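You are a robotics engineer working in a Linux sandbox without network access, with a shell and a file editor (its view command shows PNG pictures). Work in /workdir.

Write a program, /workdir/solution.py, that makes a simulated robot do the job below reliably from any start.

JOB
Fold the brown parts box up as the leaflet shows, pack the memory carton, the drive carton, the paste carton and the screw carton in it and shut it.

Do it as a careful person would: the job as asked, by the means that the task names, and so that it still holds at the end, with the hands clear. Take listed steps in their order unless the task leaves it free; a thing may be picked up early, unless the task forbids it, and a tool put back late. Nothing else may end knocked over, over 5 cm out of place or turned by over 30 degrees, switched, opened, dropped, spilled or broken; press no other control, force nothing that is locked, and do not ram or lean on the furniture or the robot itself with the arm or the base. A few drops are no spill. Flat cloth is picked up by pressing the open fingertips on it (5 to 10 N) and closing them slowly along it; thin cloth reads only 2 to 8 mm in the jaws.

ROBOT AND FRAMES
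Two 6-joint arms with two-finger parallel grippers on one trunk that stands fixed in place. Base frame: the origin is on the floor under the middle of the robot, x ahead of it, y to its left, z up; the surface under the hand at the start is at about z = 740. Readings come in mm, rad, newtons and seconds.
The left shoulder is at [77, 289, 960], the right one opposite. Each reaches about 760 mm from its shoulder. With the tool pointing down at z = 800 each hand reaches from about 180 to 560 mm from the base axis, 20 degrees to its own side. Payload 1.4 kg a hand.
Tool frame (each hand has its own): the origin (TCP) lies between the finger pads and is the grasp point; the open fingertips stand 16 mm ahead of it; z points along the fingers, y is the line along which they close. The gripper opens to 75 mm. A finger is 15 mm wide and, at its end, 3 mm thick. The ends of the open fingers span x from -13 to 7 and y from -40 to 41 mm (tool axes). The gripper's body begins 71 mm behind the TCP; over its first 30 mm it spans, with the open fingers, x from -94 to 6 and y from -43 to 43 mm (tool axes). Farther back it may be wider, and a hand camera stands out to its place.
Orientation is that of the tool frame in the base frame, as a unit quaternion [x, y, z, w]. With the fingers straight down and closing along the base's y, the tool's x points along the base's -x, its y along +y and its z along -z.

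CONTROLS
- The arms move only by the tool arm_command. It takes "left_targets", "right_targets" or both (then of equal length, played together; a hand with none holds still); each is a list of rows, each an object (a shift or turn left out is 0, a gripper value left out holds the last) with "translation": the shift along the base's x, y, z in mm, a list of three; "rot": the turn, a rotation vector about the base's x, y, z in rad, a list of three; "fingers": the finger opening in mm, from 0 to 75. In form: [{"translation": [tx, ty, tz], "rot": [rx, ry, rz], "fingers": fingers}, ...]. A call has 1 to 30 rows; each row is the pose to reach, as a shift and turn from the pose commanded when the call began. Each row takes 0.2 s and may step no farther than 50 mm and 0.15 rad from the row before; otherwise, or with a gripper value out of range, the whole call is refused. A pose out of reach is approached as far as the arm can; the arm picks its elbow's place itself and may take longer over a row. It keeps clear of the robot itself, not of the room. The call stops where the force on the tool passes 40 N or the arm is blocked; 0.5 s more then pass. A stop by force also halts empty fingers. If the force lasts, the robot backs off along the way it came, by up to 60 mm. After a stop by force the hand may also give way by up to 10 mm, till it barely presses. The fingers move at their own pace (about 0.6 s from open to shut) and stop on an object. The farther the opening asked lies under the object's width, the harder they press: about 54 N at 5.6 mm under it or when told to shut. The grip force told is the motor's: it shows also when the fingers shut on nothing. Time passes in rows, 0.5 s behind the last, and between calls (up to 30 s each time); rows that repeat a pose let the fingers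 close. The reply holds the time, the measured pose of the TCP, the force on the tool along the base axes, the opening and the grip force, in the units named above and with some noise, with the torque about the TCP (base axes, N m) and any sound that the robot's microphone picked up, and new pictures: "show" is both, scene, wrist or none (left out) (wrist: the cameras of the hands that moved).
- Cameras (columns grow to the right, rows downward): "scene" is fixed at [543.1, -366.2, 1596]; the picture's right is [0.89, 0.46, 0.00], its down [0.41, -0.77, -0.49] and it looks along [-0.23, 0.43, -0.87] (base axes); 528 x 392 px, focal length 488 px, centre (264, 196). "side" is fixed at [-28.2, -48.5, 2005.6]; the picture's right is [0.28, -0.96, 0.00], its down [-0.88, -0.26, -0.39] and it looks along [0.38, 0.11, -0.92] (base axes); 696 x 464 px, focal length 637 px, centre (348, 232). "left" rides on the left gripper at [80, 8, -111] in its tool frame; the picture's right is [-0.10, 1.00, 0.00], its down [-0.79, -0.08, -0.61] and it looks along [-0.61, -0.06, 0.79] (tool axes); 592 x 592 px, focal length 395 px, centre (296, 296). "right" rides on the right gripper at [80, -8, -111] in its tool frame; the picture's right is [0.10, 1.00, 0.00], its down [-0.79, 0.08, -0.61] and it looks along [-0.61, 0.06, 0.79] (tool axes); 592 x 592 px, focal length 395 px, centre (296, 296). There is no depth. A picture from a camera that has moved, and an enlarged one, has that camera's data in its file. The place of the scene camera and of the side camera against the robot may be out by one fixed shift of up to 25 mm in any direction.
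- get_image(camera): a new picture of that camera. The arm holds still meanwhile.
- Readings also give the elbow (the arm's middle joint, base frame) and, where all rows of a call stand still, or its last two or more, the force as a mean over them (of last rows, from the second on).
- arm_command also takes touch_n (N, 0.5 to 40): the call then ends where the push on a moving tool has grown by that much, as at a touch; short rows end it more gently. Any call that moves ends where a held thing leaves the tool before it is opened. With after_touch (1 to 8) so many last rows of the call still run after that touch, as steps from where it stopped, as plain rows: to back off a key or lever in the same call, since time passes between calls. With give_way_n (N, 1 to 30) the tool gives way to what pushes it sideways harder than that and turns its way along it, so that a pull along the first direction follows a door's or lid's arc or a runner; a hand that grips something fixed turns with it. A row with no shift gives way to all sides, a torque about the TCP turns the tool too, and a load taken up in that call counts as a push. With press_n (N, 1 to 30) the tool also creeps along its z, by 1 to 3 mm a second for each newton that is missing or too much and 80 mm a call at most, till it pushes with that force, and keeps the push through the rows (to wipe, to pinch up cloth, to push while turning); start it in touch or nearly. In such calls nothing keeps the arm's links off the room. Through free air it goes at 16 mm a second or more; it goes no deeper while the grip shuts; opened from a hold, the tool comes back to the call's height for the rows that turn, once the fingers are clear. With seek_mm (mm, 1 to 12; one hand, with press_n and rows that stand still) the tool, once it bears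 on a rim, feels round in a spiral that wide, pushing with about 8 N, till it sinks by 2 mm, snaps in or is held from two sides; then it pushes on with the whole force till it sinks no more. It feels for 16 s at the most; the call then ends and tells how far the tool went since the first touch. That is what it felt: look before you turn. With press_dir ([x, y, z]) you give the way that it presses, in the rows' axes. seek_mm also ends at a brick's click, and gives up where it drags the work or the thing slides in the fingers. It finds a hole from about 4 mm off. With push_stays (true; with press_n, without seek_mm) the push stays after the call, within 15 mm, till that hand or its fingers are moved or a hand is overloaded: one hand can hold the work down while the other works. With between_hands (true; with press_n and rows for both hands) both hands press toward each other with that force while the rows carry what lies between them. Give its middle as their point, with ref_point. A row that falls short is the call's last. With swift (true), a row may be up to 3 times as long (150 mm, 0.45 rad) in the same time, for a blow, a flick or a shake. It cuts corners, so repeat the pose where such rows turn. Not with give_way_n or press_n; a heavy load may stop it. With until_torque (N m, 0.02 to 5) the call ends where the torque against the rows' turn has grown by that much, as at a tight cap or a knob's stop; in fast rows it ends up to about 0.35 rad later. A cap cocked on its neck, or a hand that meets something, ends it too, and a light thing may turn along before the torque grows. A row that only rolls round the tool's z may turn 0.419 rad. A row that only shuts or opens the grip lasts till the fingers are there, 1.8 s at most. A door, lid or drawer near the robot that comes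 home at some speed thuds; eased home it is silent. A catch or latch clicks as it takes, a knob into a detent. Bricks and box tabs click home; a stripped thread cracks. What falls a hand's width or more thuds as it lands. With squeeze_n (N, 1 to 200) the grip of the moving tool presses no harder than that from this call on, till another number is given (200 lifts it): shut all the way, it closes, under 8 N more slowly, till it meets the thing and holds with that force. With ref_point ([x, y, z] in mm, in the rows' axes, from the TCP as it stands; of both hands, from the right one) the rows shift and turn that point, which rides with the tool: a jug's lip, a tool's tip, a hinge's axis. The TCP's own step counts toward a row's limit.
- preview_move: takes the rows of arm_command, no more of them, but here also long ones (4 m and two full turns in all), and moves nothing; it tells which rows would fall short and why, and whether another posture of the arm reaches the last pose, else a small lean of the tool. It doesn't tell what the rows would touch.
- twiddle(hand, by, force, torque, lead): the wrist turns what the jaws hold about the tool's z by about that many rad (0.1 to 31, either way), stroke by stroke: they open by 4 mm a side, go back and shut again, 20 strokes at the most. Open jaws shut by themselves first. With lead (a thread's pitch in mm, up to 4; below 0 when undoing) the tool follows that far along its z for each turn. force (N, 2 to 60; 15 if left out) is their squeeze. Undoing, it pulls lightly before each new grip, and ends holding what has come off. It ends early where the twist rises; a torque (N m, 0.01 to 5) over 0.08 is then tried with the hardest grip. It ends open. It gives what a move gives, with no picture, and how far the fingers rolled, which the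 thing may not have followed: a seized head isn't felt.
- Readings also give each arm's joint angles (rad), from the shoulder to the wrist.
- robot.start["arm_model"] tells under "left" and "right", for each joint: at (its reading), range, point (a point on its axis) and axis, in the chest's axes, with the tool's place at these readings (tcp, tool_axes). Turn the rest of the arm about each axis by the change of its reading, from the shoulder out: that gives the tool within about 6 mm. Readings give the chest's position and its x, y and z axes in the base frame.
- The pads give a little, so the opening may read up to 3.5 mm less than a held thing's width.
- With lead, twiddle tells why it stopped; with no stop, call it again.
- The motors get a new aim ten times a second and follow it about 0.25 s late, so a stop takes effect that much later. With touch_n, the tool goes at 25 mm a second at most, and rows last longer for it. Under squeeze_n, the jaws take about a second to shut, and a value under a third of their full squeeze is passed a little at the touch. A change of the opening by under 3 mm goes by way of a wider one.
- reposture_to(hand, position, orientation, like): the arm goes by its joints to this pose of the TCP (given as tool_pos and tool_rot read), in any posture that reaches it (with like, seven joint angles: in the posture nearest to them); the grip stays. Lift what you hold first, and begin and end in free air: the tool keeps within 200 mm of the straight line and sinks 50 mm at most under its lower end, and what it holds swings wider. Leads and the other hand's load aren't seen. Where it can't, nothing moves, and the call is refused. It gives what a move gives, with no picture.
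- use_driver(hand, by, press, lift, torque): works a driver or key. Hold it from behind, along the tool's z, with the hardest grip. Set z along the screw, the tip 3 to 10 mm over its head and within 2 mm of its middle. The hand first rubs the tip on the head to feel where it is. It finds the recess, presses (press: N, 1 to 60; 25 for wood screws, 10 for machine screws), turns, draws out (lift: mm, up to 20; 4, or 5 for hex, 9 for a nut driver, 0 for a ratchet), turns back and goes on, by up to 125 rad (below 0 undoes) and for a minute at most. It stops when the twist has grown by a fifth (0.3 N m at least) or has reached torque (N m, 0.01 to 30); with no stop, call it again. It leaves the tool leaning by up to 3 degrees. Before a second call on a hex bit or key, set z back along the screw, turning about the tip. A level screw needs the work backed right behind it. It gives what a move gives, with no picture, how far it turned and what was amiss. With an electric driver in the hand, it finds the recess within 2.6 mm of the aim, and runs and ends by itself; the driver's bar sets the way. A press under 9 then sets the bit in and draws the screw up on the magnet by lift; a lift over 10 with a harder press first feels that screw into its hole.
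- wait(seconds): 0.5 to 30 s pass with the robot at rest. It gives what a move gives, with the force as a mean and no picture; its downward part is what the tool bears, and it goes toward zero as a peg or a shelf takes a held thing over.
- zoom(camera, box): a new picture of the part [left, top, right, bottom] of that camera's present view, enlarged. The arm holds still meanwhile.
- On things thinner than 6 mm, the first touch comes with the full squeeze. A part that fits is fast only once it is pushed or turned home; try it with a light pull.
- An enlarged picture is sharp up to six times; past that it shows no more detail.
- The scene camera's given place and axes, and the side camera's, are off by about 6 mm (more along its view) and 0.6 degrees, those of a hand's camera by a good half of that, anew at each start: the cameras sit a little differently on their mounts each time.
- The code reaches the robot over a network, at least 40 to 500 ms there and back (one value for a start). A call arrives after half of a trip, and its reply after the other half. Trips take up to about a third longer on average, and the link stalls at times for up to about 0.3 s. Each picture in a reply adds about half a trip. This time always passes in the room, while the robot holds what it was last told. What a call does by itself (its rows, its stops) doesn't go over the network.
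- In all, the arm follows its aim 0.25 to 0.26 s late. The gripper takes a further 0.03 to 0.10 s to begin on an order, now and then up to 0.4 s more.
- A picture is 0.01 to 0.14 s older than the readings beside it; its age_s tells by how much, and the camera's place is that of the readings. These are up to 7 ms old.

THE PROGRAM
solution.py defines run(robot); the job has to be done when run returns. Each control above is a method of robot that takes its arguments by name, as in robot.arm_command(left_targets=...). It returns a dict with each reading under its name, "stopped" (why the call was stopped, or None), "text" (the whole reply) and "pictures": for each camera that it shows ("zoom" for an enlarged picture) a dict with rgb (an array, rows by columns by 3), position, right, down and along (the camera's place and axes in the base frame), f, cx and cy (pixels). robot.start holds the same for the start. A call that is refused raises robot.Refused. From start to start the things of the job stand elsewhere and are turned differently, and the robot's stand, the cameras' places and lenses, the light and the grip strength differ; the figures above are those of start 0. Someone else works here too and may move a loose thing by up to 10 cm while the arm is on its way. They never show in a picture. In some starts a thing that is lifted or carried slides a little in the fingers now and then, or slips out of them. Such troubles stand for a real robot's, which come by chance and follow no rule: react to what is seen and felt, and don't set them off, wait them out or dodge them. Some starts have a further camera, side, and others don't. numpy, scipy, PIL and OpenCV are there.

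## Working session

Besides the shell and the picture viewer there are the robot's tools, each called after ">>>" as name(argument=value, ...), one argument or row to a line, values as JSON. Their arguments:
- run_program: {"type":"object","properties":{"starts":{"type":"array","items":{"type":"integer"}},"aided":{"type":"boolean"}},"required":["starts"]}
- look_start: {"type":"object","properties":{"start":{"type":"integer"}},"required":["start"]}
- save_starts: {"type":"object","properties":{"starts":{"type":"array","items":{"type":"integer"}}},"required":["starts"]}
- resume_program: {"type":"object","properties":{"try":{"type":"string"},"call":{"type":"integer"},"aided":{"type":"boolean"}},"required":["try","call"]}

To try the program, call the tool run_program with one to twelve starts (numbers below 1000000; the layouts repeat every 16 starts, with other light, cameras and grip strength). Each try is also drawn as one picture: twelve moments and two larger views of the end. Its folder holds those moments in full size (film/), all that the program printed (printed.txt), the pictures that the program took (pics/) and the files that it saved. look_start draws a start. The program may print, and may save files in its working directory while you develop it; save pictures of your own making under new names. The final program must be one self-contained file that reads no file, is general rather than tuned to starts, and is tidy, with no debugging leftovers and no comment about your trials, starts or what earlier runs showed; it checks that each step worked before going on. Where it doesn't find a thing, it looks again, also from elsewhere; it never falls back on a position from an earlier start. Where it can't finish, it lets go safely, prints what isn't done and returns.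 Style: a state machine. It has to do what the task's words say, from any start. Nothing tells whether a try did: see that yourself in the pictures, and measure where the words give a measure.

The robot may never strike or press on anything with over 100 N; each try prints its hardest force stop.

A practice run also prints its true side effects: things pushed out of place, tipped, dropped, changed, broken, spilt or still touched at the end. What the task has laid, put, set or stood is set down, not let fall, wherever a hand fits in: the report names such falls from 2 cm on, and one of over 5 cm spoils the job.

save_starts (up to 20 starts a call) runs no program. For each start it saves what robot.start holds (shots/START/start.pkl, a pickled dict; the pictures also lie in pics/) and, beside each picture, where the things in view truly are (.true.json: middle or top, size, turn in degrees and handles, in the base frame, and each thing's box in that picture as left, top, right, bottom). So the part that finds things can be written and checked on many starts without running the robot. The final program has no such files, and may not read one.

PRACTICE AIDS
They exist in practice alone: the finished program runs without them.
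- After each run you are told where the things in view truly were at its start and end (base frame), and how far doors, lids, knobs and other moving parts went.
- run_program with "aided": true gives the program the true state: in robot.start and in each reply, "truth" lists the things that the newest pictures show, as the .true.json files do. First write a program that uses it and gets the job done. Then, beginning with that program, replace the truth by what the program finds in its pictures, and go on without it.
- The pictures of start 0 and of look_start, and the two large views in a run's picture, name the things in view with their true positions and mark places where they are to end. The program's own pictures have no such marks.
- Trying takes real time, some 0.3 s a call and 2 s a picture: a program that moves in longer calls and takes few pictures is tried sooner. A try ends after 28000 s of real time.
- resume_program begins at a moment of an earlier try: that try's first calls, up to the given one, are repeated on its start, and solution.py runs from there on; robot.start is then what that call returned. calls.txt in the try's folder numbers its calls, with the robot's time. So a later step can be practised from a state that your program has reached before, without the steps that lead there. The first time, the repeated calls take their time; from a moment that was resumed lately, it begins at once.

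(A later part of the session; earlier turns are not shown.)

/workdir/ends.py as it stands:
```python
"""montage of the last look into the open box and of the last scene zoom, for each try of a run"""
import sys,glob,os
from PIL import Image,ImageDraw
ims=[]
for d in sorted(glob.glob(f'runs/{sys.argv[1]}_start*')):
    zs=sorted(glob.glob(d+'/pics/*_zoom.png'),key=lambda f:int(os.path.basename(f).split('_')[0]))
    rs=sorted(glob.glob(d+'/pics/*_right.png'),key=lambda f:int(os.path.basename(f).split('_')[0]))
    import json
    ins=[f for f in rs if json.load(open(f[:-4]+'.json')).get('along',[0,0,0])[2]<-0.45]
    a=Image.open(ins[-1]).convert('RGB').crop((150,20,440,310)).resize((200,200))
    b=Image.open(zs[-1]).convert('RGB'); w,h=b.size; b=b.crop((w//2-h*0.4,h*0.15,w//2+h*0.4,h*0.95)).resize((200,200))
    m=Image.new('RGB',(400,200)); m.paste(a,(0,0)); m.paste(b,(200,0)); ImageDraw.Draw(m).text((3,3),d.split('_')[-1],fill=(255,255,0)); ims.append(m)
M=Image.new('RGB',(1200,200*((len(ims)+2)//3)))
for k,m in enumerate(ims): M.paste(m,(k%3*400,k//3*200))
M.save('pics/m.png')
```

>>> run_program(
  starts=[185,201,186,190,183,195,191,198,184,193,196,187],
)

```text
start 185: the program ran to its end; ended at 1168 s after 613 calls; force stops 0; side effects: none; picture: runs/095_start185/film.png
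truly, at the start (base frame, mm): brown parts box middle [435.0, 215.0, 741.0], turned 8.0 degrees; memory carton middle [308.0, 13.0, 749.0], turned 118.0 degrees; brown parts box inside top [434.0, 217.0, 743.0], turned 8.0 degrees; drive carton middle [399.0, -25.0, 749.0], turned -86.0 degrees; paste carton middle [490.0, -35.0, 750.0], turned -128.0 degrees; screw carton middle [554.0, -127.0, 750.0], turned 116.0 degrees; brown parts box left side middle [325.0, 200.0, 741.0], turned to 0.0 degrees (shut 90.0, open 0.0); brown parts box left front ear middle [338.0, 104.0, 741.0], turned to -0.0 degrees (shut 90.0, open 0.0); yellow tray middle [355.0, -180.0, 752.0], turned -90.0 degrees; thumb screw middle [333.0, -290.0, 789.0], turned -90.0 degrees; brown parts box left back ear middle [312.0, 295.0, 741.0], turned to 0.0 degrees (shut 90.0, open 0.0); brown parts box front wall middle [448.0, 120.0, 741.0], turned to -0.0 degrees (shut 90.0, open 0.0); brown parts box wall top middle [451.0, 92.0, 741.0], turned to -0.0 degrees (shut 90.0, open 0.0); thumb screw middle [417.0, -290.0, 789.0], turned -90.0 degrees; brown parts box inner wall middle [455.0, 65.0, 741.0], turned to -0.0 degrees (shut 90.0, open 0.0); brown parts box back wall middle [422.0, 311.0, 741.0], turned to -0.0 degrees (shut 90.0, open 0.0)
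truly, at the end (base frame, mm): brown parts box middle [397.0, 47.0, 741.0], turned 0.0 degrees; memory carton middle [425.0, 74.0, 752.0], turned 0.0 degrees; brown parts box inside top [397.0, 48.0, 743.0], turned 0.0 degrees; drive carton middle [358.0, 75.0, 752.0], turned 90.0 degrees; paste carton middle [369.0, 21.0, 753.0], turned -180.0 degrees; screw carton middle [441.0, 14.0, 753.0], turned -90.0 degrees; brown parts box wall top middle [397.0, -22.0, 791.0], turned to 80.6 degrees (shut 90.0, open 0.0); brown parts box left front ear middle [340.0, -22.0, 766.0], turned to 89.6 degrees (shut 90.0, open 0.0); yellow tray middle [355.0, -180.0, 752.0], turned -90.0 degrees; thumb screw middle [333.0, -290.0, 789.0], turned -90.0 degrees; brown parts box front wall middle [397.0, -25.0, 766.0], turned to 89.5 degrees (shut 90.0, open 0.0); brown parts box inner wall middle [397.0, -18.0, 767.0], turned to 98.5 degrees (shut 90.0, open 0.0); brown parts box lid flap middle [397.0, -14.0, 768.0], turned to 86.4 degrees (shut 90.0, open 0.0); thumb screw middle [417.0, -290.0, 789.0], turned -90.0 degrees; brown parts box lid middle [397.0, 54.0, 790.0], turned to 93.3 degrees (shut 90.0, open 0.0); brown parts box left lid wing middle [317.0, 51.0, 771.0], turned to 97.8 degrees (shut 90.0, open 0.0)
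truly, parts that move: brown parts box left side turns from 90 (shut) to 0 (open) degrees: 0 at the start, 0 to 147 on the way, 89.4 at the end; brown parts box left front ear turns from 90 (shut) to 0 (open) degrees: -0 at the start, -29.1 to 152.2 on the way, 89.6 at the end; brown parts box left back ear turns from 90 (shut) to 0 (open) degrees: 0 at the start, -25.5 to 158.2 on the way, 89.7 at the end; brown parts box front wall turns from 90 (shut) to 0 (open) degrees: -0 at the start, -0.3 to 90.5 on the way, 89.5 at the end; brown parts box wall top turns from 90 (shut) to 0 (open) degrees: -0 at the start, -0.1 to 97.9 on the way, 80.6 at the end; brown parts box inner wall turns from 90 (shut) to 0 (open) degrees: -0 at the start, -0 to 108.7 on the way, 98.5 at the end; brown parts box back wall turns from 90 (shut) to 0 (open) degrees: -0 at the start, -0.3 to 90.5 on the way, 87.5 at the end; brown parts box left lid wing turns from 90 (shut) to 0 (open) degrees: 0 at the start, 0 to 166.8 on the way, 97.8 at the end
The box is folded, packed and shut.

start 201: the program ran to its end; ended at 1235 s after 644 calls; force stops 0; side effects: none; picture: runs/095_start201/film.png
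truly, at the start (base frame, mm): brown parts box middle [435.0, 215.0, 741.0], turned 8.0 degrees; memory carton middle [308.0, 13.0, 749.0], turned 118.0 degrees; brown parts box inside top [434.0, 217.0, 743.0], turned 8.0 degrees; drive carton middle [399.0, -25.0, 749.0], turned -86.0 degrees; paste carton middle [490.0, -35.0, 750.0], turned -128.0 degrees; screw carton middle [554.0, -127.0, 750.0], turned 116.0 degrees; brown parts box left side middle [325.0, 200.0, 741.0], turned to 0.0 degrees (shut 90.0, open 0.0); brown parts box left back ear middle [312.0, 295.0, 741.0], turned to 0.0 degrees (shut 90.0, open 0.0); brown parts box back wall middle [422.0, 311.0, 741.0], turned to -0.0 degrees (shut 90.0, open 0.0); brown parts box left front ear middle [338.0, 104.0, 741.0], turned to -0.0 degrees (shut 90.0, open 0.0); brown parts box left lid wing middle [309.0, 390.0, 741.0], turned to 0.0 degrees (shut 90.0, open 0.0); brown parts box front wall middle [448.0, 120.0, 741.0], turned to -0.0 degrees (shut 90.0, open 0.0); yellow tray middle [355.0, -180.0, 752.0], turned -90.0 degrees; brown parts box lid middle [409.0, 401.0, 741.0], turned to -0.0 degrees (shut 90.0, open 0.0); brown parts box wall top middle [451.0, 92.0, 741.0], turned to -0.0 degrees (shut 90.0, open 0.0); thumb screw middle [333.0, -290.0, 789.0], turned -90.0 degrees
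truly, at the end (base frame, mm): brown parts box middle [397.0, 47.0, 741.0], turned 0.0 degrees; memory carton middle [420.0, 73.0, 752.0], turned 0.0 degrees; brown parts box inside top [397.0, 49.0, 743.0], turned 0.0 degrees; drive carton middle [353.0, 76.0, 752.0], turned 90.0 degrees; paste carton middle [368.0, 21.0, 753.0], turned 180.0 degrees; screw carton middle [439.0, 18.0, 753.0], turned -91.0 degrees; brown parts box wall top middle [397.0, -21.0, 791.0], turned to 81.9 degrees (shut 90.0, open 0.0); brown parts box left front ear middle [339.0, -21.0, 766.0], turned to 89.6 degrees (shut 90.0, open 0.0); yellow tray middle [355.0, -180.0, 752.0], turned -90.0 degrees; thumb screw middle [333.0, -290.0, 789.0], turned -90.0 degrees; brown parts box front wall middle [397.0, -24.0, 766.0], turned to 89.5 degrees (shut 90.0, open 0.0); brown parts box inner wall middle [397.0, -17.0, 767.0], turned to 97.2 degrees (shut 90.0, open 0.0); brown parts box lid flap middle [397.0, -13.0, 769.0], turned to 86.7 degrees (shut 90.0, open 0.0); thumb screw middle [417.0, -290.0, 789.0], turned -90.0 degrees; brown parts box lid middle [397.0, 54.0, 790.0], turned to 93.0 degrees (shut 90.0, open 0.0); brown parts box left lid wing middle [317.0, 52.0, 772.0], turned to 97.0 degrees (shut 90.0, open 0.0)
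truly, parts that move: brown parts box left side turns from 90 (shut) to 0 (open) degrees: 0 at the start, 0 to 147 on the way, 89.3 at the end; brown parts box left back ear turns from 90 (shut) to 0 (open) degrees: 0 at the start, -25.6 to 156.3 on the way, 89.6 at the end; brown parts box back wall turns from 90 (shut) to 0 (open) degrees: -0 at the start, -0.2 to 90.5 on the way, 87.5 at the end; brown parts box left front ear turns from 90 (shut) to 0 (open) degrees: -0 at the start, -28.9 to 153.5 on the way, 89.6 at the end; brown parts box left lid wing turns from 90 (shut) to 0 (open) degrees: 0 at the start, 0 to 165.6 on the way, 97 at the end; brown parts box front wall turns from 90 (shut) to 0 (open) degrees: -0 at the start, -0.2 to 90.4 on the way, 89.5 at the end; brown parts box lid turns from 90 (shut) to 0 (open) degrees: -0 at the start, -0.2 to 93 on the way, 93 at the end; brown parts box wall top turns from 90 (shut) to 0 (open) degrees: -0 at the start, -0.1 to 97.9 on the way, 81.9 at the end
While trying to pack the memory carton: the memory carton isn't where it was
While trying to pack the memory carton: the memory carton isn't where it was
While trying to pack the memory carton: the memory carton isn't where it was
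While trying to pack the memory carton: the memory carton isn't where it was
The box is folded, packed and shut.

start 186: the program ran to its end; ended at 1161 s after 630 calls; force stops 0; side effects: none; picture: runs/095_start186/film.png
truly, at the start (base frame, mm): brown parts box middle [424.0, 255.0, 741.0], turned 21.0 degrees; memory carton middle [305.0, -34.0, 749.0], turned 63.0 degrees; brown parts box inside top [424.0, 257.0, 743.0], turned 21.0 degrees; drive carton middle [414.0, -43.0, 749.0], turned -150.0 degrees; paste carton middle [578.0, 6.0, 750.0], turned -7.0 degrees; screw carton middle [347.0, 51.0, 750.0], turned 163.0 degrees; thumb screw middle [417.0, -450.0, 789.0], turned -90.0 degrees; thumb screw middle [333.0, -450.0, 789.0], turned -90.0 degrees; black fan middle [375.0, -406.0, 775.0], turned -90.0 degrees; red shroud middle [375.0, -370.0, 787.0], turned -90.0 degrees; black fan middle [375.0, -334.0, 775.0], turned -90.0 degrees; graphics card middle [371.0, -367.0, 766.0], turned -90.0 degrees; brown parts box left side middle [320.0, 216.0, 741.0], turned to 0.0 degrees (shut 90.0, open 0.0); thumb screw middle [417.0, -290.0, 789.0], turned -90.0 degrees; thumb screw middle [333.0, -290.0, 789.0], turned -90.0 degrees; brown parts box left back ear middle [286.0, 305.0, 741.0], turned to 0.0 degrees (shut 90.0, open 0.0)
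truly, at the end (base frame, mm): brown parts box middle [394.0, 61.0, 741.0], turned 0.0 degrees; memory carton middle [419.0, 87.0, 752.0], turned 1.0 degrees; brown parts box inside top [394.0, 63.0, 743.0], turned 0.0 degrees; drive carton middle [349.0, 90.0, 752.0], turned -89.0 degrees; paste carton middle [366.0, 36.0, 753.0], turned 0.0 degrees; screw carton middle [434.0, 37.0, 753.0], turned -89.0 degrees; brown parts box wall top middle [394.0, -8.0, 791.0], turned to 80.2 degrees (shut 90.0, open 0.0); brown parts box left front ear middle [336.0, -8.0, 766.0], turned to 89.6 degrees (shut 90.0, open 0.0); yellow tray middle [355.0, -180.0, 752.0], turned -90.0 degrees; brown parts box front wall middle [394.0, -11.0, 766.0], turned to 89.5 degrees (shut 90.0, open 0.0); brown parts box inner wall middle [394.0, -4.0, 768.0], turned to 98.8 degrees (shut 90.0, open 0.0); brown parts box lid flap middle [394.0, 1.0, 768.0], turned to 86.3 degrees (shut 90.0, open 0.0); thumb screw middle [333.0, -290.0, 789.0], turned -90.0 degrees; brown parts box lid middle [394.0, 68.0, 789.0], turned to 93.4 degrees (shut 90.0, open 0.0); brown parts box left back ear middle [334.0, 129.0, 766.0], turned to 89.7 degrees (shut 90.0, open 0.0); brown parts box left lid wing middle [313.0, 65.0, 771.0], turned to 95.6 degrees (shut 90.0, open 0.0)
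truly, parts that move: brown parts box left side turns from 90 (shut) to 0 (open) degrees: 0 at the start, 0 to 147.4 on the way, 89.4 at the end; brown parts box left back ear turns from 90 (shut) to 0 (open) degrees: 0 at the start, -26.9 to 156.4 on the way, 89.7 at the end; brown parts box back wall turns from 90 (shut) to 0 (open) degrees: -0 at the start, -0.9 to 90.5 on the way, 87.5 at the end; brown parts box left front ear turns from 90 (shut) to 0 (open) degrees: -0 at the start, -30.8 to 154.8 on the way, 89.6 at the end; brown parts box front wall turns from 90 (shut) to 0 (open) degrees: -0 at the start, -0.2 to 90.5 on the way, 89.5 at the end; brown parts box wall top turns from 90 (shut) to 0 (open) degrees: -0 at the start, -0.1 to 98 on the way, 80.2 at the end; brown parts box left lid wing turns from 90 (shut) to 0 (open) degrees: 0 at the start, 0 to 163.4 on the way, 95.6 at the end; brown parts box right side turns from 90 (shut) to 0 (open) degrees: 0 at the start, 0 to 148.2 on the way, 89.4 at the end
The box is folded, packed and shut.

start 190: the program ran to its end; ended at 1246 s after 557 calls; force stops 0; side effects: none; picture: runs/095_start190/film.png
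truly, at the start (base frame, mm): brown parts box middle [393.0, 107.0, 741.0], turned 16.0 degrees; memory carton middle [365.0, -139.0, 749.0], turned -69.0 degrees; brown parts box inside top [392.0, 108.0, 743.0], turned 16.0 degrees; drive carton middle [461.0, -161.0, 749.0], turned -144.0 degrees; paste carton middle [653.0, -88.0, 750.0], turned -156.0 degrees; screw carton middle [567.0, -104.0, 750.0], turned 167.0 degrees; brown parts box left back ear middle [259.0, 167.0, 741.0], turned to 0.0 degrees (shut 90.0, open 0.0); brown parts box left side middle [286.0, 75.0, 741.0], turned to 0.0 degrees (shut 90.0, open 0.0); brown parts box back wall middle [365.0, 199.0, 741.0], turned to -0.0 degrees (shut 90.0, open 0.0); brown parts box left lid wing middle [242.0, 261.0, 741.0], turned to 0.0 degrees (shut 90.0, open 0.0); brown parts box lid middle [340.0, 286.0, 741.0], turned to -0.0 degrees (shut 90.0, open 0.0); brown parts box left front ear middle [314.0, -18.0, 741.0], turned to -0.0 degrees (shut 90.0, open 0.0); brown parts box front wall middle [420.0, 14.0, 741.0], turned to -0.0 degrees (shut 90.0, open 0.0); brown parts box right back ear middle [472.0, 230.0, 741.0], turned to 0.0 degrees (shut 90.0, open 0.0); brown parts box right side middle [499.0, 138.0, 741.0], turned to 0.0 degrees (shut 90.0, open 0.0); brown parts box wall top middle [428.0, -12.0, 741.0], turned to -0.0 degrees (shut 90.0, open 0.0)
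truly, at the end (base frame, mm): brown parts box middle [395.0, 59.0, 741.0], turned 0.0 degrees; memory carton middle [422.0, 86.0, 752.0], turned 179.0 degrees; drive carton middle [354.0, 90.0, 752.0], turned -90.0 degrees; paste carton middle [369.0, 32.0, 753.0], turned 180.0 degrees; screw carton middle [437.0, 30.0, 753.0], turned -89.0 degrees; brown parts box wall top middle [395.0, -10.0, 791.0], turned to 81.4 degrees (shut 90.0, open 0.0); brown parts box left front ear middle [337.0, -10.0, 766.0], turned to 89.6 degrees (shut 90.0, open 0.0); brown parts box front wall middle [395.0, -13.0, 766.0], turned to 89.5 degrees (shut 90.0, open 0.0); brown parts box inner wall middle [395.0, -6.0, 767.0], turned to 97.6 degrees (shut 90.0, open 0.0); brown parts box lid flap middle [395.0, -2.0, 769.0], turned to 86.5 degrees (shut 90.0, open 0.0); brown parts box lid middle [395.0, 66.0, 790.0], turned to 93.2 degrees (shut 90.0, open 0.0); brown parts box left lid wing middle [315.0, 63.0, 771.0], turned to 96.4 degrees (shut 90.0, open 0.0); brown parts box left back ear middle [335.0, 127.0, 766.0], turned to 89.6 degrees (shut 90.0, open 0.0); brown parts box left side middle [308.0, 58.0, 766.0], turned to 89.3 degrees (shut 90.0, open 0.0); brown parts box right front ear middle [452.0, -10.0, 766.0], turned to 89.6 degrees (shut 90.0, open 0.0); brown parts box back wall middle [395.0, 131.0, 766.0], turned to 87.5 degrees (shut 90.0, open 0.0)
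truly, parts that move: brown parts box left back ear turns from 90 (shut) to 0 (open) degrees: 0 at the start, -26 to 156.5 on the way, 89.6 at the end; brown parts box left side turns from 90 (shut) to 0 (open) degrees: 0 at the start, 0 to 147 on the way, 89.3 at the end; brown parts box back wall turns from 90 (shut) to 0 (open) degrees: -0 at the start, -0.9 to 90.5 on the way, 87.5 at the end; brown parts box left lid wing turns from 90 (shut) to 0 (open) degrees: 0 at the start, 0 to 164.1 on the way, 96.4 at the end; brown parts box lid turns from 90 (shut) to 0 (open) degrees: -0 at the start, -0.7 to 93.2 on the way, 93.2 at the end; brown parts box left front ear turns from 90 (shut) to 0 (open) degrees: -0 at the start, -28.9 to 152.1 on the way, 89.6 at the end; brown parts box front wall turns from 90 (shut) to 0 (open) degrees: -0 at the start, -0.3 to 90.5 on the way, 89.5 at the end; brown parts box right back ear turns from 90 (shut) to 0 (open) degrees: 0 at the start, -32.8 to 158.8 on the way, 89.6 at the end
The box is folded, packed and shut.

start 183: the program ran to its end; ended at 1324 s after 658 calls; force stops 0; side effects: none; picture: runs/095_start183/film.png
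truly, at the start (base frame, mm): brown parts box middle [470.0, 292.0, 741.0], turned -2.0 degrees; memory carton middle [410.0, -62.0, 749.0], turned 116.0 degrees; brown parts box inside top [470.0, 294.0, 743.0], turned -2.0 degrees; drive carton middle [405.0, 80.0, 749.0], turned 30.0 degrees; paste carton middle [587.0, 46.0, 750.0], turned 2.0 degrees; screw carton middle [567.0, -95.0, 750.0], turned 63.0 degrees; thumb screw middle [383.0, -450.0, 789.0], turned -90.0 degrees; thumb screw middle [383.0, -290.0, 789.0], turned -90.0 degrees; red shroud middle [425.0, -370.0, 787.0], turned -90.0 degrees; black fan middle [425.0, -406.0, 775.0], turned -90.0 degrees; black fan middle [425.0, -334.0, 775.0], turned -90.0 degrees; graphics card middle [421.0, -367.0, 766.0], turned -90.0 degrees; thumb screw middle [467.0, -450.0, 789.0], turned -90.0 degrees; brown parts box left side middle [359.0, 297.0, 741.0], turned to 0.0 degrees (shut 90.0, open 0.0); brown parts box left front ear middle [355.0, 199.0, 741.0], turned to -0.0 degrees (shut 90.0, open 0.0); brown parts box left back ear middle [363.0, 392.0, 741.0], turned to 0.0 degrees (shut 90.0, open 0.0)
truly, at the end (base frame, mm): brown parts box middle [435.0, 56.0, 741.0], turned 0.0 degrees; memory carton middle [464.0, 82.0, 752.0], turned 1.0 degrees; brown parts box inside top [435.0, 58.0, 743.0], turned 0.0 degrees; drive carton middle [396.0, 88.0, 752.0], turned 90.0 degrees; paste carton middle [406.0, 31.0, 753.0], turned 0.0 degrees; screw carton middle [479.0, 30.0, 753.0], turned 89.0 degrees; brown parts box wall top middle [436.0, -13.0, 791.0], turned to 79.7 degrees (shut 90.0, open 0.0); brown parts box left front ear middle [378.0, -13.0, 766.0], turned to 89.6 degrees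 (shut 90.0, open 0.0); yellow tray middle [405.0, -180.0, 752.0], turned -90.0 degrees; thumb screw middle [383.0, -290.0, 789.0], turned -90.0 degrees; brown parts box front wall middle [436.0, -16.0, 766.0], turned to 89.5 degrees (shut 90.0, open 0.0); brown parts box lid flap middle [436.0, -4.0, 770.0], turned to 87.1 degrees (shut 90.0, open 0.0); brown parts box inner wall middle [436.0, -9.0, 768.0], turned to 99.3 degrees (shut 90.0, open 0.0); brown parts box left lid wing middle [355.0, 60.0, 772.0], turned to 95.8 degrees (shut 90.0, open 0.0); brown parts box left side middle [349.0, 56.0, 766.0], turned to 89.2 degrees (shut 90.0, open 0.0); brown parts box left back ear middle [376.0, 124.0, 766.0], turned to 89.7 degrees (shut 90.0, open 0.0)
truly, parts that move: brown parts box left side turns from 90 (shut) to 0 (open) degrees: 0 at the start, 0 to 147.1 on the way, 89.2 at the end; brown parts box left front ear turns from 90 (shut) to 0 (open) degrees: -0 at the start, -29.6 to 154.1 on the way, 89.6 at the end; brown parts box left back ear turns from 90 (shut) to 0 (open) degrees: 0 at the start, -26.4 to 158.5 on the way, 89.7 at the end; brown parts box front wall turns from 90 (shut) to 0 (open) degrees: -0 at the start, -0.2 to 90.5 on the way, 89.5 at the end; brown parts box wall top turns from 90 (shut) to 0 (open) degrees: -0 at the start, -0.1 to 98 on the way, 79.7 at the end; brown parts box inner wall turns from 90 (shut) to 0 (open) degrees: -0 at the start, -0 to 110 on the way, 99.3 at the end; brown parts box back wall turns from 90 (shut) to 0 (open) degrees: -0 at the start, -0.9 to 90.6 on the way, 87.5 at the end; brown parts box left lid wing turns from 90 (shut) to 0 (open) degrees: 0 at the start, 0 to 163.3 on the way, 95.8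 at the end
The box is folded, packed and shut.

start 195: the program ran to its end; ended at 1038 s after 567 calls; force stops 0; side effects: none; picture: runs/095_start195/film.png
truly, at the start (base frame, mm): brown parts box middle [459.0, 149.0, 741.0], turned -1.0 degrees; memory carton middle [562.0, -151.0, 749.0], turned 95.0 degrees; brown parts box inside top [459.0, 151.0, 743.0], turned -1.0 degrees; drive carton middle [674.0, -203.0, 749.0], turned 27.0 degrees; paste carton middle [597.0, -272.0, 750.0], turned 3.0 degrees; screw carton middle [416.0, -141.0, 750.0], turned 48.0 degrees; brown parts box left front ear middle [346.0, 53.0, 741.0], turned to -0.0 degrees (shut 90.0, open 0.0); brown parts box left side middle [347.0, 151.0, 741.0], turned to -0.0 degrees (shut 90.0, open 0.0); brown parts box front wall middle [457.0, 53.0, 741.0], turned to -0.0 degrees (shut 90.0, open 0.0); brown parts box wall top middle [457.0, 25.0, 741.0], turned to -0.0 degrees (shut 90.0, open 0.0); brown parts box inner wall middle [457.0, -2.0, 741.0], turned to 0.0 degrees (shut 90.0, open 0.0); brown parts box left back ear middle [349.0, 247.0, 741.0], turned to 0.0 degrees (shut 90.0, open 0.0); thumb screw middle [433.0, -440.0, 789.0], turned -90.0 degrees; brown parts box back wall middle [460.0, 246.0, 741.0], turned to -0.0 degrees (shut 90.0, open 0.0); thumb screw middle [433.0, -600.0, 789.0], turned -90.0 degrees; red shroud middle [475.0, -520.0, 787.0], turned -90.0 degrees
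truly, at the end (base frame, mm): brown parts box middle [438.0, 55.0, 741.0], turned 0.0 degrees; memory carton middle [468.0, 83.0, 752.0], turned 1.0 degrees; brown parts box inside top [438.0, 56.0, 743.0], turned 0.0 degrees; drive carton middle [400.0, 85.0, 752.0], turned 90.0 degrees; paste carton middle [412.0, 29.0, 753.0], turned 0.0 degrees; screw carton middle [485.0, 27.0, 753.0], turned 89.0 degrees; brown parts box left front ear middle [381.0, -14.0, 766.0], turned to 89.6 degrees (shut 90.0, open 0.0); brown parts box wall top middle [438.0, -14.0, 791.0], turned to 81.0 degrees (shut 90.0, open 0.0); brown parts box front wall middle [438.0, -17.0, 766.0], turned to 89.5 degrees (shut 90.0, open 0.0); brown parts box lid flap middle [438.0, -6.0, 771.0], turned to 87.2 degrees (shut 90.0, open 0.0); brown parts box inner wall middle [438.0, -10.0, 767.0], turned to 98.1 degrees (shut 90.0, open 0.0); brown parts box left lid wing middle [358.0, 59.0, 772.0], turned to 96.3 degrees (shut 90.0, open 0.0); brown parts box left side middle [351.0, 54.0, 766.0], turned to 89.2 degrees (shut 90.0, open 0.0); brown parts box lid middle [438.0, 62.0, 791.0], turned to 92.5 degrees (shut 90.0, open 0.0); brown parts box left back ear middle [379.0, 123.0, 766.0], turned to 89.6 degrees (shut 90.0, open 0.0); brown parts box right front ear middle [496.0, -14.0, 766.0], turned to 89.6 degrees (shut 90.0, open 0.0)
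truly, parts that move: brown parts box left front ear turns from 90 (shut) to 0 (open) degrees: -0 at the start, -29.3 to 153.5 on the way, 89.6 at the end; brown parts box left side turns from 90 (shut) to 0 (open) degrees: -0 at the start, -0 to 147.1 on the way, 89.2 at the end; brown parts box front wall turns from 90 (shut) to 0 (open) degrees: -0 at the start, -0.3 to 90.1 on the way, 89.5 at the end; brown parts box wall top turns from 90 (shut) to 0 (open) degrees: -0 at the start, -0 to 97.7 on the way, 81 at the end; brown parts box inner wall turns from 90 (shut) to 0 (open) degrees: 0 at the start, 0 to 99.8 on the way, 98.1 at the end; brown parts box left back ear turns from 90 (shut) to 0 (open) degrees: 0 at the start, -26.2 to 155.5 on the way, 89.6 at the end; brown parts box back wall turns from 90 (shut) to 0 (open) degrees: -0 at the start, -1 to 90.6 on the way, 87.5 at the end; brown parts box right front ear turns from 90 (shut) to 0 (open) degrees: -0 at the start, -29.7 to 157.8 on the way, 89.6 at the end
The box is folded, packed and shut.

start 191: the program ran to its end; ended at 1124 s after 610 calls; force stops 0; side effects: none; picture: runs/095_start191/film.png
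truly, at the start (base frame, mm): brown parts box middle [495.0, 183.0, 741.0], turned 3.0 degrees; memory carton middle [369.0, -131.0, 749.0], turned 78.0 degrees; brown parts box inside top [495.0, 185.0, 743.0], turned 3.0 degrees; drive carton middle [493.0, -156.0, 749.0], turned -139.0 degrees; paste carton middle [485.0, -64.0, 750.0], turned 121.0 degrees; screw carton middle [690.0, -90.0, 750.0], turned 40.0 degrees; brown parts box left side middle [384.0, 178.0, 741.0], turned to 0.0 degrees (shut 90.0, open 0.0); brown parts box left front ear middle [389.0, 80.0, 741.0], turned to -0.0 degrees (shut 90.0, open 0.0); brown parts box left back ear middle [379.0, 273.0, 741.0], turned to 0.0 degrees (shut 90.0, open 0.0); brown parts box front wall middle [499.0, 87.0, 741.0], turned to -0.0 degrees (shut 90.0, open 0.0); yellow tray middle [405.0, -280.0, 752.0], turned -90.0 degrees; brown parts box back wall middle [490.0, 279.0, 741.0], turned to -0.0 degrees (shut 90.0, open 0.0); brown parts box wall top middle [501.0, 59.0, 741.0], turned to -0.0 degrees (shut 90.0, open 0.0); brown parts box inner wall middle [502.0, 32.0, 741.0], turned to -0.0 degrees (shut 90.0, open 0.0); brown parts box left lid wing middle [385.0, 368.0, 741.0], turned to 0.0 degrees (shut 90.0, open 0.0); brown parts box lid middle [485.0, 370.0, 741.0], turned to -0.0 degrees (shut 90.0, open 0.0)
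truly, at the end (base frame, mm): brown parts box middle [434.0, 55.0, 741.0], turned 0.0 degrees; memory carton middle [461.0, 82.0, 752.0], turned 0.0 degrees; brown parts box inside top [434.0, 56.0, 743.0], turned 0.0 degrees; drive carton middle [394.0, 85.0, 752.0], turned -91.0 degrees; paste carton middle [408.0, 29.0, 753.0], turned 180.0 degrees; screw carton middle [476.0, 29.0, 753.0], turned 90.0 degrees; brown parts box wall top middle [433.0, -14.0, 791.0], turned to 81.3 degrees (shut 90.0, open 0.0); brown parts box left front ear middle [376.0, -13.0, 766.0], turned to 89.6 degrees (shut 90.0, open 0.0); brown parts box front wall middle [433.0, -17.0, 766.0], turned to 89.5 degrees (shut 90.0, open 0.0); brown parts box inner wall middle [433.0, -10.0, 767.0], turned to 97.8 degrees (shut 90.0, open 0.0); brown parts box lid flap middle [433.0, -6.0, 769.0], turned to 86.4 degrees (shut 90.0, open 0.0); brown parts box left lid wing middle [354.0, 60.0, 771.0], turned to 95.4 degrees (shut 90.0, open 0.0); brown parts box left side middle [347.0, 55.0, 766.0], turned to 89.4 degrees (shut 90.0, open 0.0); brown parts box left back ear middle [375.0, 123.0, 766.0], turned to 89.6 degrees (shut 90.0, open 0.0); brown parts box lid middle [434.0, 62.0, 790.0], turned to 93.3 degrees (shut 90.0, open 0.0); brown parts box right front ear middle [491.0, -14.0, 766.0], turned to 89.6 degrees (shut 90.0, open 0.0)
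truly, parts that move: brown parts box left side turns from 90 (shut) to 0 (open) degrees: 0 at the start, 0 to 147.2 on the way, 89.4 at the end; brown parts box left front ear turns from 90 (shut) to 0 (open) degrees: -0 at the start, -30.1 to 153.3 on the way, 89.6 at the end; brown parts box left back ear turns from 90 (shut) to 0 (open) degrees: 0 at the start, -26.4 to 155.4 on the way, 89.6 at the end; brown parts box front wall turns from 90 (shut) to 0 (open) degrees: -0 at the start, -0.2 to 90.5 on the way, 89.5 at the end; brown parts box back wall turns from 90 (shut) to 0 (open) degrees: -0 at the start, -0.8 to 90.6 on the way, 87.5 at the end; brown parts box wall top turns from 90 (shut) to 0 (open) degrees: -0 at the start, -0 to 97.7 on the way, 81.3 at the end; brown parts box inner wall turns from 90 (shut) to 0 (open) degrees: -0 at the start, -0 to 102.9 on the way, 97.8 at the end; brown parts box left lid wing turns from 90 (shut) to 0 (open) degrees: 0 at the start, 0 to 163.1 on the way, 95.4 at the end
While trying to pack the screw carton: the screw carton isn't where it was
While trying to pack the screw carton: the fingers missed the screw carton
The box is folded, packed and shut.

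start 198: the program ran to its end; ended at 1251 s after 635 calls; force stops 0; side effects: none; picture: runs/095_start198/film.png
truly, at the start (base frame, mm): brown parts box middle [504.0, 215.0, 741.0], turned -1.0 degrees; memory carton middle [578.0, -2.0, 749.0], turned -85.0 degrees; brown parts box inside top [504.0, 217.0, 743.0], turned -1.0 degrees; drive carton middle [429.0, -104.0, 749.0], turned 42.0 degrees; paste carton middle [681.0, -44.0, 750.0], turned 170.0 degrees; screw carton middle [702.0, -162.0, 750.0], turned 10.0 degrees; brown parts box left side middle [393.0, 217.0, 741.0], turned to 0.0 degrees (shut 90.0, open 0.0); brown parts box left front ear middle [391.0, 120.0, 741.0], turned to -0.0 degrees (shut 90.0, open 0.0); brown parts box left back ear middle [395.0, 313.0, 741.0], turned to 0.0 degrees (shut 90.0, open 0.0); yellow tray middle [455.0, -230.0, 752.0], turned -90.0 degrees; brown parts box front wall middle [502.0, 119.0, 741.0], turned to -0.0 degrees (shut 90.0, open 0.0); brown parts box back wall middle [506.0, 312.0, 741.0], turned to -0.0 degrees (shut 90.0, open 0.0); thumb screw middle [433.0, -340.0, 789.0], turned -90.0 degrees; brown parts box wall top middle [502.0, 91.0, 741.0], turned to -0.0 degrees (shut 90.0, open 0.0); brown parts box inner wall middle [501.0, 64.0, 741.0], turned to -0.0 degrees (shut 90.0, open 0.0); brown parts box left lid wing middle [407.0, 407.0, 741.0], turned to 0.0 degrees (shut 90.0, open 0.0)
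truly, at the end (base frame, mm): brown parts box middle [438.0, 51.0, 741.0], turned 0.0 degrees; memory carton middle [467.0, 76.0, 752.0], turned -179.0 degrees; brown parts box inside top [438.0, 52.0, 743.0], turned 0.0 degrees; drive carton middle [400.0, 80.0, 752.0], turned 90.0 degrees; paste carton middle [411.0, 23.0, 753.0], turned 180.0 degrees; screw carton middle [483.0, 22.0, 753.0], turned 90.0 degrees; brown parts box wall top middle [439.0, -18.0, 791.0], turned to 81.2 degrees (shut 90.0, open 0.0); brown parts box left front ear middle [381.0, -18.0, 766.0], turned to 89.6 degrees (shut 90.0, open 0.0); brown parts box front wall middle [439.0, -21.0, 766.0], turned to 89.5 degrees (shut 90.0, open 0.0); brown parts box lid flap middle [438.0, -10.0, 770.0], turned to 87.1 degrees (shut 90.0, open 0.0); brown parts box inner wall middle [439.0, -14.0, 767.0], turned to 97.8 degrees (shut 90.0, open 0.0); brown parts box left lid wing middle [359.0, 54.0, 772.0], turned to 98.6 degrees (shut 90.0, open 0.0); brown parts box left side middle [351.0, 50.0, 766.0], turned to 89.2 degrees (shut 90.0, open 0.0); brown parts box lid middle [438.0, 58.0, 790.0], turned to 92.5 degrees (shut 90.0, open 0.0); brown parts box left back ear middle [379.0, 119.0, 766.0], turned to 89.6 degrees (shut 90.0, open 0.0); yellow tray middle [455.0, -230.0, 752.0], turned -90.0 degrees
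truly, parts that move: brown parts box left side turns from 90 (shut) to 0 (open) degrees: 0 at the start, 0 to 147.1 on the way, 89.2 at the end; brown parts box left front ear turns from 90 (shut) to 0 (open) degrees: -0 at the start, -29.3 to 150.8 on the way, 89.6 at the end; brown parts box left back ear turns from 90 (shut) to 0 (open) degrees: 0 at the start, -26 to 157.5 on the way, 89.6 at the end; brown parts box front wall turns from 90 (shut) to 0 (open) degrees: -0 at the start, -0.3 to 90.5 on the way, 89.5 at the end; brown parts box back wall turns from 90 (shut) to 0 (open) degrees: -0 at the start, -0.9 to 90.5 on the way, 87.5 at the end; brown parts box wall top turns from 90 (shut) to 0 (open) degrees: -0 at the start, -0.1 to 97.8 on the way, 81.2 at the end; brown parts box inner wall turns from 90 (shut) to 0 (open) degrees: -0 at the start, -0 to 99.9 on the way, 97.8 at the end; brown parts box left lid wing turns from 90 (shut) to 0 (open) degrees: 0 at the start, 0 to 168 on the way, 98.6 at the end
The box is folded, packed and shut.

start 184: the program ran to its end; ended at 1088 s after 575 calls; force stops 0; side effects: none; picture: runs/095_start184/film.png
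truly, at the start (base frame, mm): brown parts box middle [384.0, 212.0, 741.0], turned 9.0 degrees; memory carton middle [315.0, -81.0, 749.0], turned -108.0 degrees; brown parts box inside top [383.0, 214.0, 743.0], turned 9.0 degrees; drive carton middle [380.0, -93.0, 749.0], turned -90.0 degrees; paste carton middle [539.0, -138.0, 750.0], turned 107.0 degrees; screw carton middle [519.0, -1.0, 750.0], turned -93.0 degrees; yellow tray middle [355.0, -230.0, 752.0], turned -90.0 degrees; brown parts box left front ear middle [290.0, 98.0, 741.0], turned to -0.0 degrees (shut 90.0, open 0.0); brown parts box inner wall middle [409.0, 62.0, 741.0], turned to -0.0 degrees (shut 90.0, open 0.0); brown parts box left side middle [274.0, 194.0, 741.0], turned to 0.0 degrees (shut 90.0, open 0.0); brown parts box front wall middle [399.0, 117.0, 741.0], turned to -0.0 degrees (shut 90.0, open 0.0); brown parts box wall top middle [404.0, 90.0, 741.0], turned to -0.0 degrees (shut 90.0, open 0.0); cracked fan middle [465.0, -235.0, 747.0], turned -82.0 degrees; thumb screw middle [333.0, -340.0, 789.0], turned -90.0 degrees; brown parts box left back ear middle [259.0, 288.0, 741.0], turned to 0.0 degrees (shut 90.0, open 0.0); thumb screw middle [417.0, -340.0, 789.0], turned -90.0 degrees
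truly, at the end (base frame, mm): brown parts box middle [396.0, 55.0, 741.0], turned 0.0 degrees; memory carton middle [424.0, 82.0, 752.0], turned 180.0 degrees; drive carton middle [356.0, 84.0, 752.0], turned -90.0 degrees; paste carton middle [374.0, 28.0, 753.0], turned 0.0 degrees; screw carton middle [442.0, 32.0, 753.0], turned -90.0 degrees; brown parts box wall top middle [396.0, -13.0, 791.0], turned to 80.9 degrees (shut 90.0, open 0.0); brown parts box left front ear middle [338.0, -13.0, 766.0], turned to 89.6 degrees (shut 90.0, open 0.0); brown parts box front wall middle [396.0, -17.0, 766.0], turned to 89.5 degrees (shut 90.0, open 0.0); brown parts box inner wall middle [396.0, -10.0, 767.0], turned to 98.2 degrees (shut 90.0, open 0.0); brown parts box lid flap middle [396.0, -5.0, 769.0], turned to 86.6 degrees (shut 90.0, open 0.0); yellow tray middle [355.0, -230.0, 752.0], turned -90.0 degrees; brown parts box lid middle [396.0, 62.0, 790.0], turned to 93.1 degrees (shut 90.0, open 0.0); brown parts box left back ear middle [337.0, 124.0, 766.0], turned to 89.6 degrees (shut 90.0, open 0.0); brown parts box left lid wing middle [316.0, 60.0, 771.0], turned to 96.9 degrees (shut 90.0, open 0.0); brown parts box left side middle [309.0, 55.0, 766.0], turned to 89.3 degrees (shut 90.0, open 0.0); brown parts box right front ear middle [454.0, -13.0, 766.0], turned to 89.6 degrees (shut 90.0, open 0.0)
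truly, parts that move: brown parts box left front ear turns from 90 (shut) to 0 (open) degrees: -0 at the start, -27.9 to 152.4 on the way, 89.6 at the end; brown parts box inner wall turns from 90 (shut) to 0 (open) degrees: -0 at the start, -0 to 107.5 on the way, 98.2 at the end; brown parts box left side turns from 90 (shut) to 0 (open) degrees: 0 at the start, 0 to 146.6 on the way, 89.3 at the end; brown parts box front wall turns from 90 (shut) to 0 (open) degrees: -0 at the start, -0.2 to 90.5 on the way, 89.5 at the end; brown parts box wall top turns from 90 (shut) to 0 (open) degrees: -0 at the start, -0.1 to 98.1 on the way, 80.9 at the end; brown parts box left back ear turns from 90 (shut) to 0 (open) degrees: 0 at the start, -25.7 to 156.9 on the way, 89.6 at the end; brown parts box back wall turns from 90 (shut) to 0 (open) degrees: -0 at the start, -0.2 to 90.5 on the way, 87.5 at the end; brown parts box left lid wing turns from 90 (shut) to 0 (open) degrees: 0 at the start, 0 to 165.4 on the way, 96.9 at the end
The box is folded, packed and shut.

start 193: the program ran to its end; ended at 1169 s after 592 calls; force stops 0; side effects: none; picture: runs/095_start193/film.png
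truly, at the start (base frame, mm): brown parts box middle [425.0, 198.0, 741.0], turned -12.0 degrees; memory carton middle [630.0, -162.0, 749.0], turned 116.0 degrees; brown parts box inside top [425.0, 200.0, 743.0], turned -12.0 degrees; drive carton middle [386.0, -157.0, 749.0], turned -82.0 degrees; paste carton middle [380.0, -68.0, 750.0], turned 5.0 degrees; screw carton middle [463.0, -50.0, 750.0], turned -73.0 degrees; thumb screw middle [333.0, -550.0, 789.0], turned -90.0 degrees; red shroud middle [375.0, -470.0, 787.0], turned -90.0 degrees; black fan middle [375.0, -506.0, 775.0], turned -90.0 degrees; thumb screw middle [417.0, -550.0, 789.0], turned -90.0 degrees; black fan middle [375.0, -434.0, 775.0], turned -90.0 degrees; thumb screw middle [333.0, -390.0, 789.0], turned -90.0 degrees; graphics card middle [371.0, -467.0, 766.0], turned -90.0 degrees; thumb screw middle [417.0, -390.0, 789.0], turned -90.0 degrees; brown parts box left front ear middle [296.0, 126.0, 741.0], turned to -0.0 degrees (shut 90.0, open 0.0); brown parts box left side middle [316.0, 221.0, 741.0], turned to 0.0 degrees (shut 90.0, open 0.0)
truly, at the end (base frame, mm): brown parts box middle [394.0, 55.0, 741.0], turned 0.0 degrees; memory carton middle [423.0, 81.0, 752.0], turned -180.0 degrees; brown parts box inside top [394.0, 57.0, 743.0], turned 0.0 degrees; drive carton middle [355.0, 82.0, 752.0], turned 90.0 degrees; paste carton middle [366.0, 28.0, 753.0], turned -1.0 degrees; screw carton middle [437.0, 24.0, 753.0], turned -91.0 degrees; brown parts box wall top middle [393.0, -13.0, 791.0], turned to 80.9 degrees (shut 90.0, open 0.0); brown parts box left front ear middle [336.0, -13.0, 766.0], turned to 89.6 degrees (shut 90.0, open 0.0); brown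 parts box front wall middle [393.0, -17.0, 766.0], turned to 89.5 degrees (shut 90.0, open 0.0); brown parts box inner wall middle [393.0, -10.0, 767.0], turned to 98.2 degrees (shut 90.0, open 0.0); brown parts box lid flap middle [393.0, -5.0, 769.0], turned to 86.7 degrees (shut 90.0, open 0.0); brown parts box lid middle [394.0, 62.0, 790.0], turned to 93.0 degrees (shut 90.0, open 0.0); brown parts box left lid wing middle [314.0, 60.0, 771.0], turned to 96.3 degrees (shut 90.0, open 0.0); brown parts box left side middle [307.0, 56.0, 766.0], turned to 89.3 degrees (shut 90.0, open 0.0); brown parts box left back ear middle [335.0, 124.0, 766.0], turned to 89.6 degrees (shut 90.0, open 0.0); brown parts box right front ear middle [451.0, -14.0, 766.0], turned to 89.6 degrees (shut 90.0, open 0.0)
truly, parts that move: brown parts box left front ear turns from 90 (shut) to 0 (open) degrees: -0 at the start, -32.3 to 152.2 on the way, 89.6 at the end; brown parts box left side turns from 90 (shut) to 0 (open) degrees: 0 at the start, 0 to 147.7 on the way, 89.3 at the end; brown parts box front wall turns from 90 (shut) to 0 (open) degrees: -0 at the start, -0.3 to 90.5 on the way, 89.5 at the end; brown parts box wall top turns from 90 (shut) to 0 (open) degrees: -0 at the start, -0.1 to 97.8 on the way, 80.9 at the end; brown parts box inner wall turns from 90 (shut) to 0 (open) degrees: -0 at the start, -0 to 107.3 on the way, 98.2 at the end; brown parts box left back ear turns from 90 (shut) to 0 (open) degrees: 0 at the start, -26.2 to 157 on the way, 89.6 at the end; brown parts box right front ear turns from 90 (shut) to 0 (open) degrees: -0 at the start, -30.6 to 156.7 on the way, 89.6 at the end; brown parts box left lid wing turns from 90 (shut) to 0 (open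) degrees: 0 at the start, 0 to 164.4 on the way, 96.3 at the end
The box is folded, packed and shut.

start 196: the program ran to its end; ended at 1144 s after 592 calls; force stops 0; side effects: none; picture: runs/095_start196/film.png
truly, at the start (base frame, mm): brown parts box middle [432.0, 163.0, 741.0], turned 3.0 degrees; memory carton middle [314.0, -54.0, 749.0], turned 180.0 degrees; brown parts box inside top [432.0, 165.0, 743.0], turned 3.0 degrees; drive carton middle [576.0, -72.0, 749.0], turned 109.0 degrees; paste carton middle [497.0, -112.0, 750.0], turned -138.0 degrees; screw carton middle [299.0, -158.0, 750.0], turned -164.0 degrees; brown parts box left front ear middle [326.0, 60.0, 741.0], turned to -0.0 degrees (shut 90.0, open 0.0); brown parts box left side middle [321.0, 158.0, 741.0], turned to 0.0 degrees (shut 90.0, open 0.0); yellow tray middle [355.0, -280.0, 752.0], turned -90.0 degrees; brown parts box front wall middle [437.0, 67.0, 741.0], turned to -0.0 degrees (shut 90.0, open 0.0); brown parts box inner wall middle [439.0, 12.0, 741.0], turned to -0.0 degrees (shut 90.0, open 0.0); brown parts box wall top middle [438.0, 39.0, 741.0], turned to -0.0 degrees (shut 90.0, open 0.0); brown parts box left back ear middle [317.0, 253.0, 741.0], turned to 0.0 degrees (shut 90.0, open 0.0); cracked fan middle [465.0, -285.0, 747.0], turned -82.0 degrees; brown parts box back wall middle [428.0, 259.0, 741.0], turned to -0.0 degrees (shut 90.0, open 0.0); thumb screw middle [417.0, -390.0, 789.0], turned -90.0 degrees
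truly, at the end (base frame, mm): brown parts box middle [399.0, 46.0, 741.0], turned 1.0 degrees; memory carton middle [425.0, 71.0, 752.0], turned -180.0 degrees; drive carton middle [355.0, 76.0, 752.0], turned -89.0 degrees; paste carton middle [368.0, 22.0, 753.0], turned -180.0 degrees; screw carton middle [439.0, 19.0, 753.0], turned -89.0 degrees; brown parts box wall top middle [400.0, -22.0, 791.0], turned to 80.4 degrees (shut 90.0, open 0.0); brown parts box left front ear middle [342.0, -23.0, 766.0], turned to 89.6 degrees (shut 90.0, open 0.0); brown parts box front wall middle [400.0, -26.0, 766.0], turned to 89.5 degrees (shut 90.0, open 0.0); brown parts box inner wall middle [399.0, -19.0, 767.0], turned to 98.6 degrees (shut 90.0, open 0.0); brown parts box lid flap middle [399.0, -14.0, 768.0], turned to 86.2 degrees (shut 90.0, open 0.0); brown parts box left lid wing middle [319.0, 50.0, 771.0], turned to 97.6 degrees (shut 90.0, open 0.0); brown parts box lid middle [399.0, 53.0, 789.0], turned to 93.5 degrees (shut 90.0, open 0.0); brown parts box left side middle [312.0, 45.0, 766.0], turned to 89.4 degrees (shut 90.0, open 0.0); brown parts box left back ear middle [339.0, 114.0, 766.0], turned to 89.6 degrees (shut 90.0, open 0.0); yellow tray middle [355.0, -280.0, 752.0], turned -90.0 degrees; brown parts box back wall middle [398.0, 119.0, 766.0], turned to 87.5 degrees (shut 90.0, open 0.0)
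truly, parts that move: brown parts box left front ear turns from 90 (shut) to 0 (open) degrees: -0 at the start, -28.2 to 155.2 on the way, 89.6 at the end; brown parts box left side turns from 90 (shut) to 0 (open) degrees: 0 at the start, 0 to 146.8 on the way, 89.4 at the end; brown parts box front wall turns from 90 (shut) to 0 (open) degrees: -0 at the start, -0.2 to 90.5 on the way, 89.5 at the end; brown parts box inner wall turns from 90 (shut) to 0 (open) degrees: -0 at the start, -0 to 100.8 on the way, 98.6 at the end; brown parts box wall top turns from 90 (shut) to 0 (open) degrees: -0 at the start, -0 to 98 on the way, 80.4 at the end; brown parts box left back ear turns from 90 (shut) to 0 (open) degrees: 0 at the start, -24.9 to 156.6 on the way, 89.6 at the end; brown parts box back wall turns from 90 (shut) to 0 (open) degrees: -0 at the start, -0.9 to 90.5 on the way, 87.5 at the end; brown parts box right front ear turns from 90 (shut) to 0 (open) degrees: -0 at the start, -28.5 to 153.3 on the way, 89.6 at the end
The box is folded, packed and shut.

start 187: the program ran to its end; ended at 1132 s after 618 calls; force stops 0; side effects: none; picture: runs/095_start187/film.png
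truly, at the start (base frame, mm): brown parts box middle [494.0, 171.0, 741.0], turned -18.0 degrees; memory carton middle [544.0, -105.0, 749.0], turned -84.0 degrees; brown parts box inside top [494.0, 173.0, 743.0], turned -18.0 degrees; drive carton middle [639.0, -176.0, 749.0], turned 64.0 degrees; paste carton middle [438.0, -109.0, 750.0], turned -60.0 degrees; screw carton middle [626.0, -19.0, 750.0], turned 151.0 degrees; thumb screw middle [433.0, -550.0, 789.0], turned -90.0 degrees; red shroud middle [475.0, -470.0, 787.0], turned -90.0 degrees; thumb screw middle [433.0, -390.0, 789.0], turned -90.0 degrees; black fan middle [475.0, -506.0, 775.0], turned -90.0 degrees; black fan middle [475.0, -434.0, 775.0], turned -90.0 degrees; thumb screw middle [517.0, -550.0, 789.0], turned -90.0 degrees; graphics card middle [471.0, -467.0, 766.0], turned -90.0 degrees; thumb screw middle [517.0, -390.0, 789.0], turned -90.0 degrees; brown parts box left front ear middle [357.0, 113.0, 741.0], turned to -0.0 degrees (shut 90.0, open 0.0); brown parts box left side middle [388.0, 206.0, 741.0], turned to -0.0 degrees (shut 90.0, open 0.0)
truly, at the end (base frame, mm): brown parts box middle [437.0, 54.0, 741.0], turned 0.0 degrees; memory carton middle [468.0, 79.0, 752.0], turned 180.0 degrees; brown parts box inside top [437.0, 55.0, 743.0], turned 0.0 degrees; drive carton middle [397.0, 85.0, 752.0], turned 90.0 degrees; paste carton middle [410.0, 27.0, 753.0], turned -1.0 degrees; screw carton middle [480.0, 23.0, 753.0], turned -91.0 degrees; brown parts box wall top middle [436.0, -15.0, 791.0], turned to 80.5 degrees (shut 90.0, open 0.0); brown parts box left front ear middle [379.0, -14.0, 766.0], turned to 89.6 degrees (shut 90.0, open 0.0); brown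 parts box front wall middle [436.0, -18.0, 766.0], turned to 89.5 degrees (shut 90.0, open 0.0); brown parts box inner wall middle [436.0, -11.0, 767.0], turned to 98.6 degrees (shut 90.0, open 0.0); brown parts box lid flap middle [437.0, -7.0, 769.0], turned to 86.8 degrees (shut 90.0, open 0.0); brown parts box left lid wing middle [357.0, 58.0, 772.0], turned to 96.6 degrees (shut 90.0, open 0.0); brown parts box left side middle [350.0, 54.0, 766.0], turned to 89.3 degrees (shut 90.0, open 0.0); brown parts box lid middle [437.0, 61.0, 790.0], turned to 92.9 degrees (shut 90.0, open 0.0); brown parts box left back ear middle [378.0, 122.0, 766.0], turned to 89.6 degrees (shut 90.0, open 0.0); brown parts box right front ear middle [494.0, -15.0, 766.0], turned to 89.6 degrees (shut 90.0, open 0.0)
truly, parts that move: brown parts box left front ear turns from 90 (shut) to 0 (open) degrees: -0 at the start, -28.6 to 151.5 on the way, 89.6 at the end; brown parts box left side turns from 90 (shut) to 0 (open) degrees: -0 at the start, -0 to 146.9 on the way, 89.3 at the end; brown parts box inner wall turns from 90 (shut) to 0 (open) degrees: -0 at the start, -0 to 107.6 on the way, 98.6 at the end; brown parts box left back ear turns from 90 (shut) to 0 (open) degrees: 0 at the start, -26 to 156.3 on the way, 89.6 at the end; brown parts box front wall turns from 90 (shut) to 0 (open) degrees: -0 at the start, -0.2 to 90.5 on the way, 89.5 at the end; brown parts box wall top turns from 90 (shut) to 0 (open) degrees: -0 at the start, -0.1 to 98.1 on the way, 80.5 at the end; brown parts box back wall turns from 90 (shut) to 0 (open) degrees: -0 at the start, -0.1 to 90.5 on the way, 87.5 at the end; brown parts box left lid wing turns from 90 (shut) to 0 (open) degrees: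 0 at the start, 0 to 165.1 on the way, 96.6 at the end
While trying to pack the drive carton: the load left the fingers
The box is folded, packed and shut.
```

```bash
cd /workdir && cp cand_094.py good_095.py && rm -rf src_095 && cp -r src src_095 && python3 ends.py 095; cat pic_of.py; awk '{print $4}' runs/095_start201/calls.txt | tail -n +500 | cut -c1 | tr -d '\n'; echo
```

```text
import sys,glob
run=sys.argv[1]; calls=[l.split()[0] for l in open(f'runs/{run}/calls.txt') if l.split()[3] in('get_image','zoom')]
pics=sorted(p for p in glob.glob(f'runs/{run}/pics/*.png') if '/000_' not in p)
for c in sys.argv[2:]: print(pics[calls.index(c)])
gaaggzagaaggzagaaggzagaaggzagaaaaaaaaaaagaggzagaaaaaaaaaaaagaggzagaaaaaaaaaaagaggzagaaaaaaaaaaagaggzagaaaaaaaaaaagaggzagaggzagaaaaaaaaaaaawaaaggz
```

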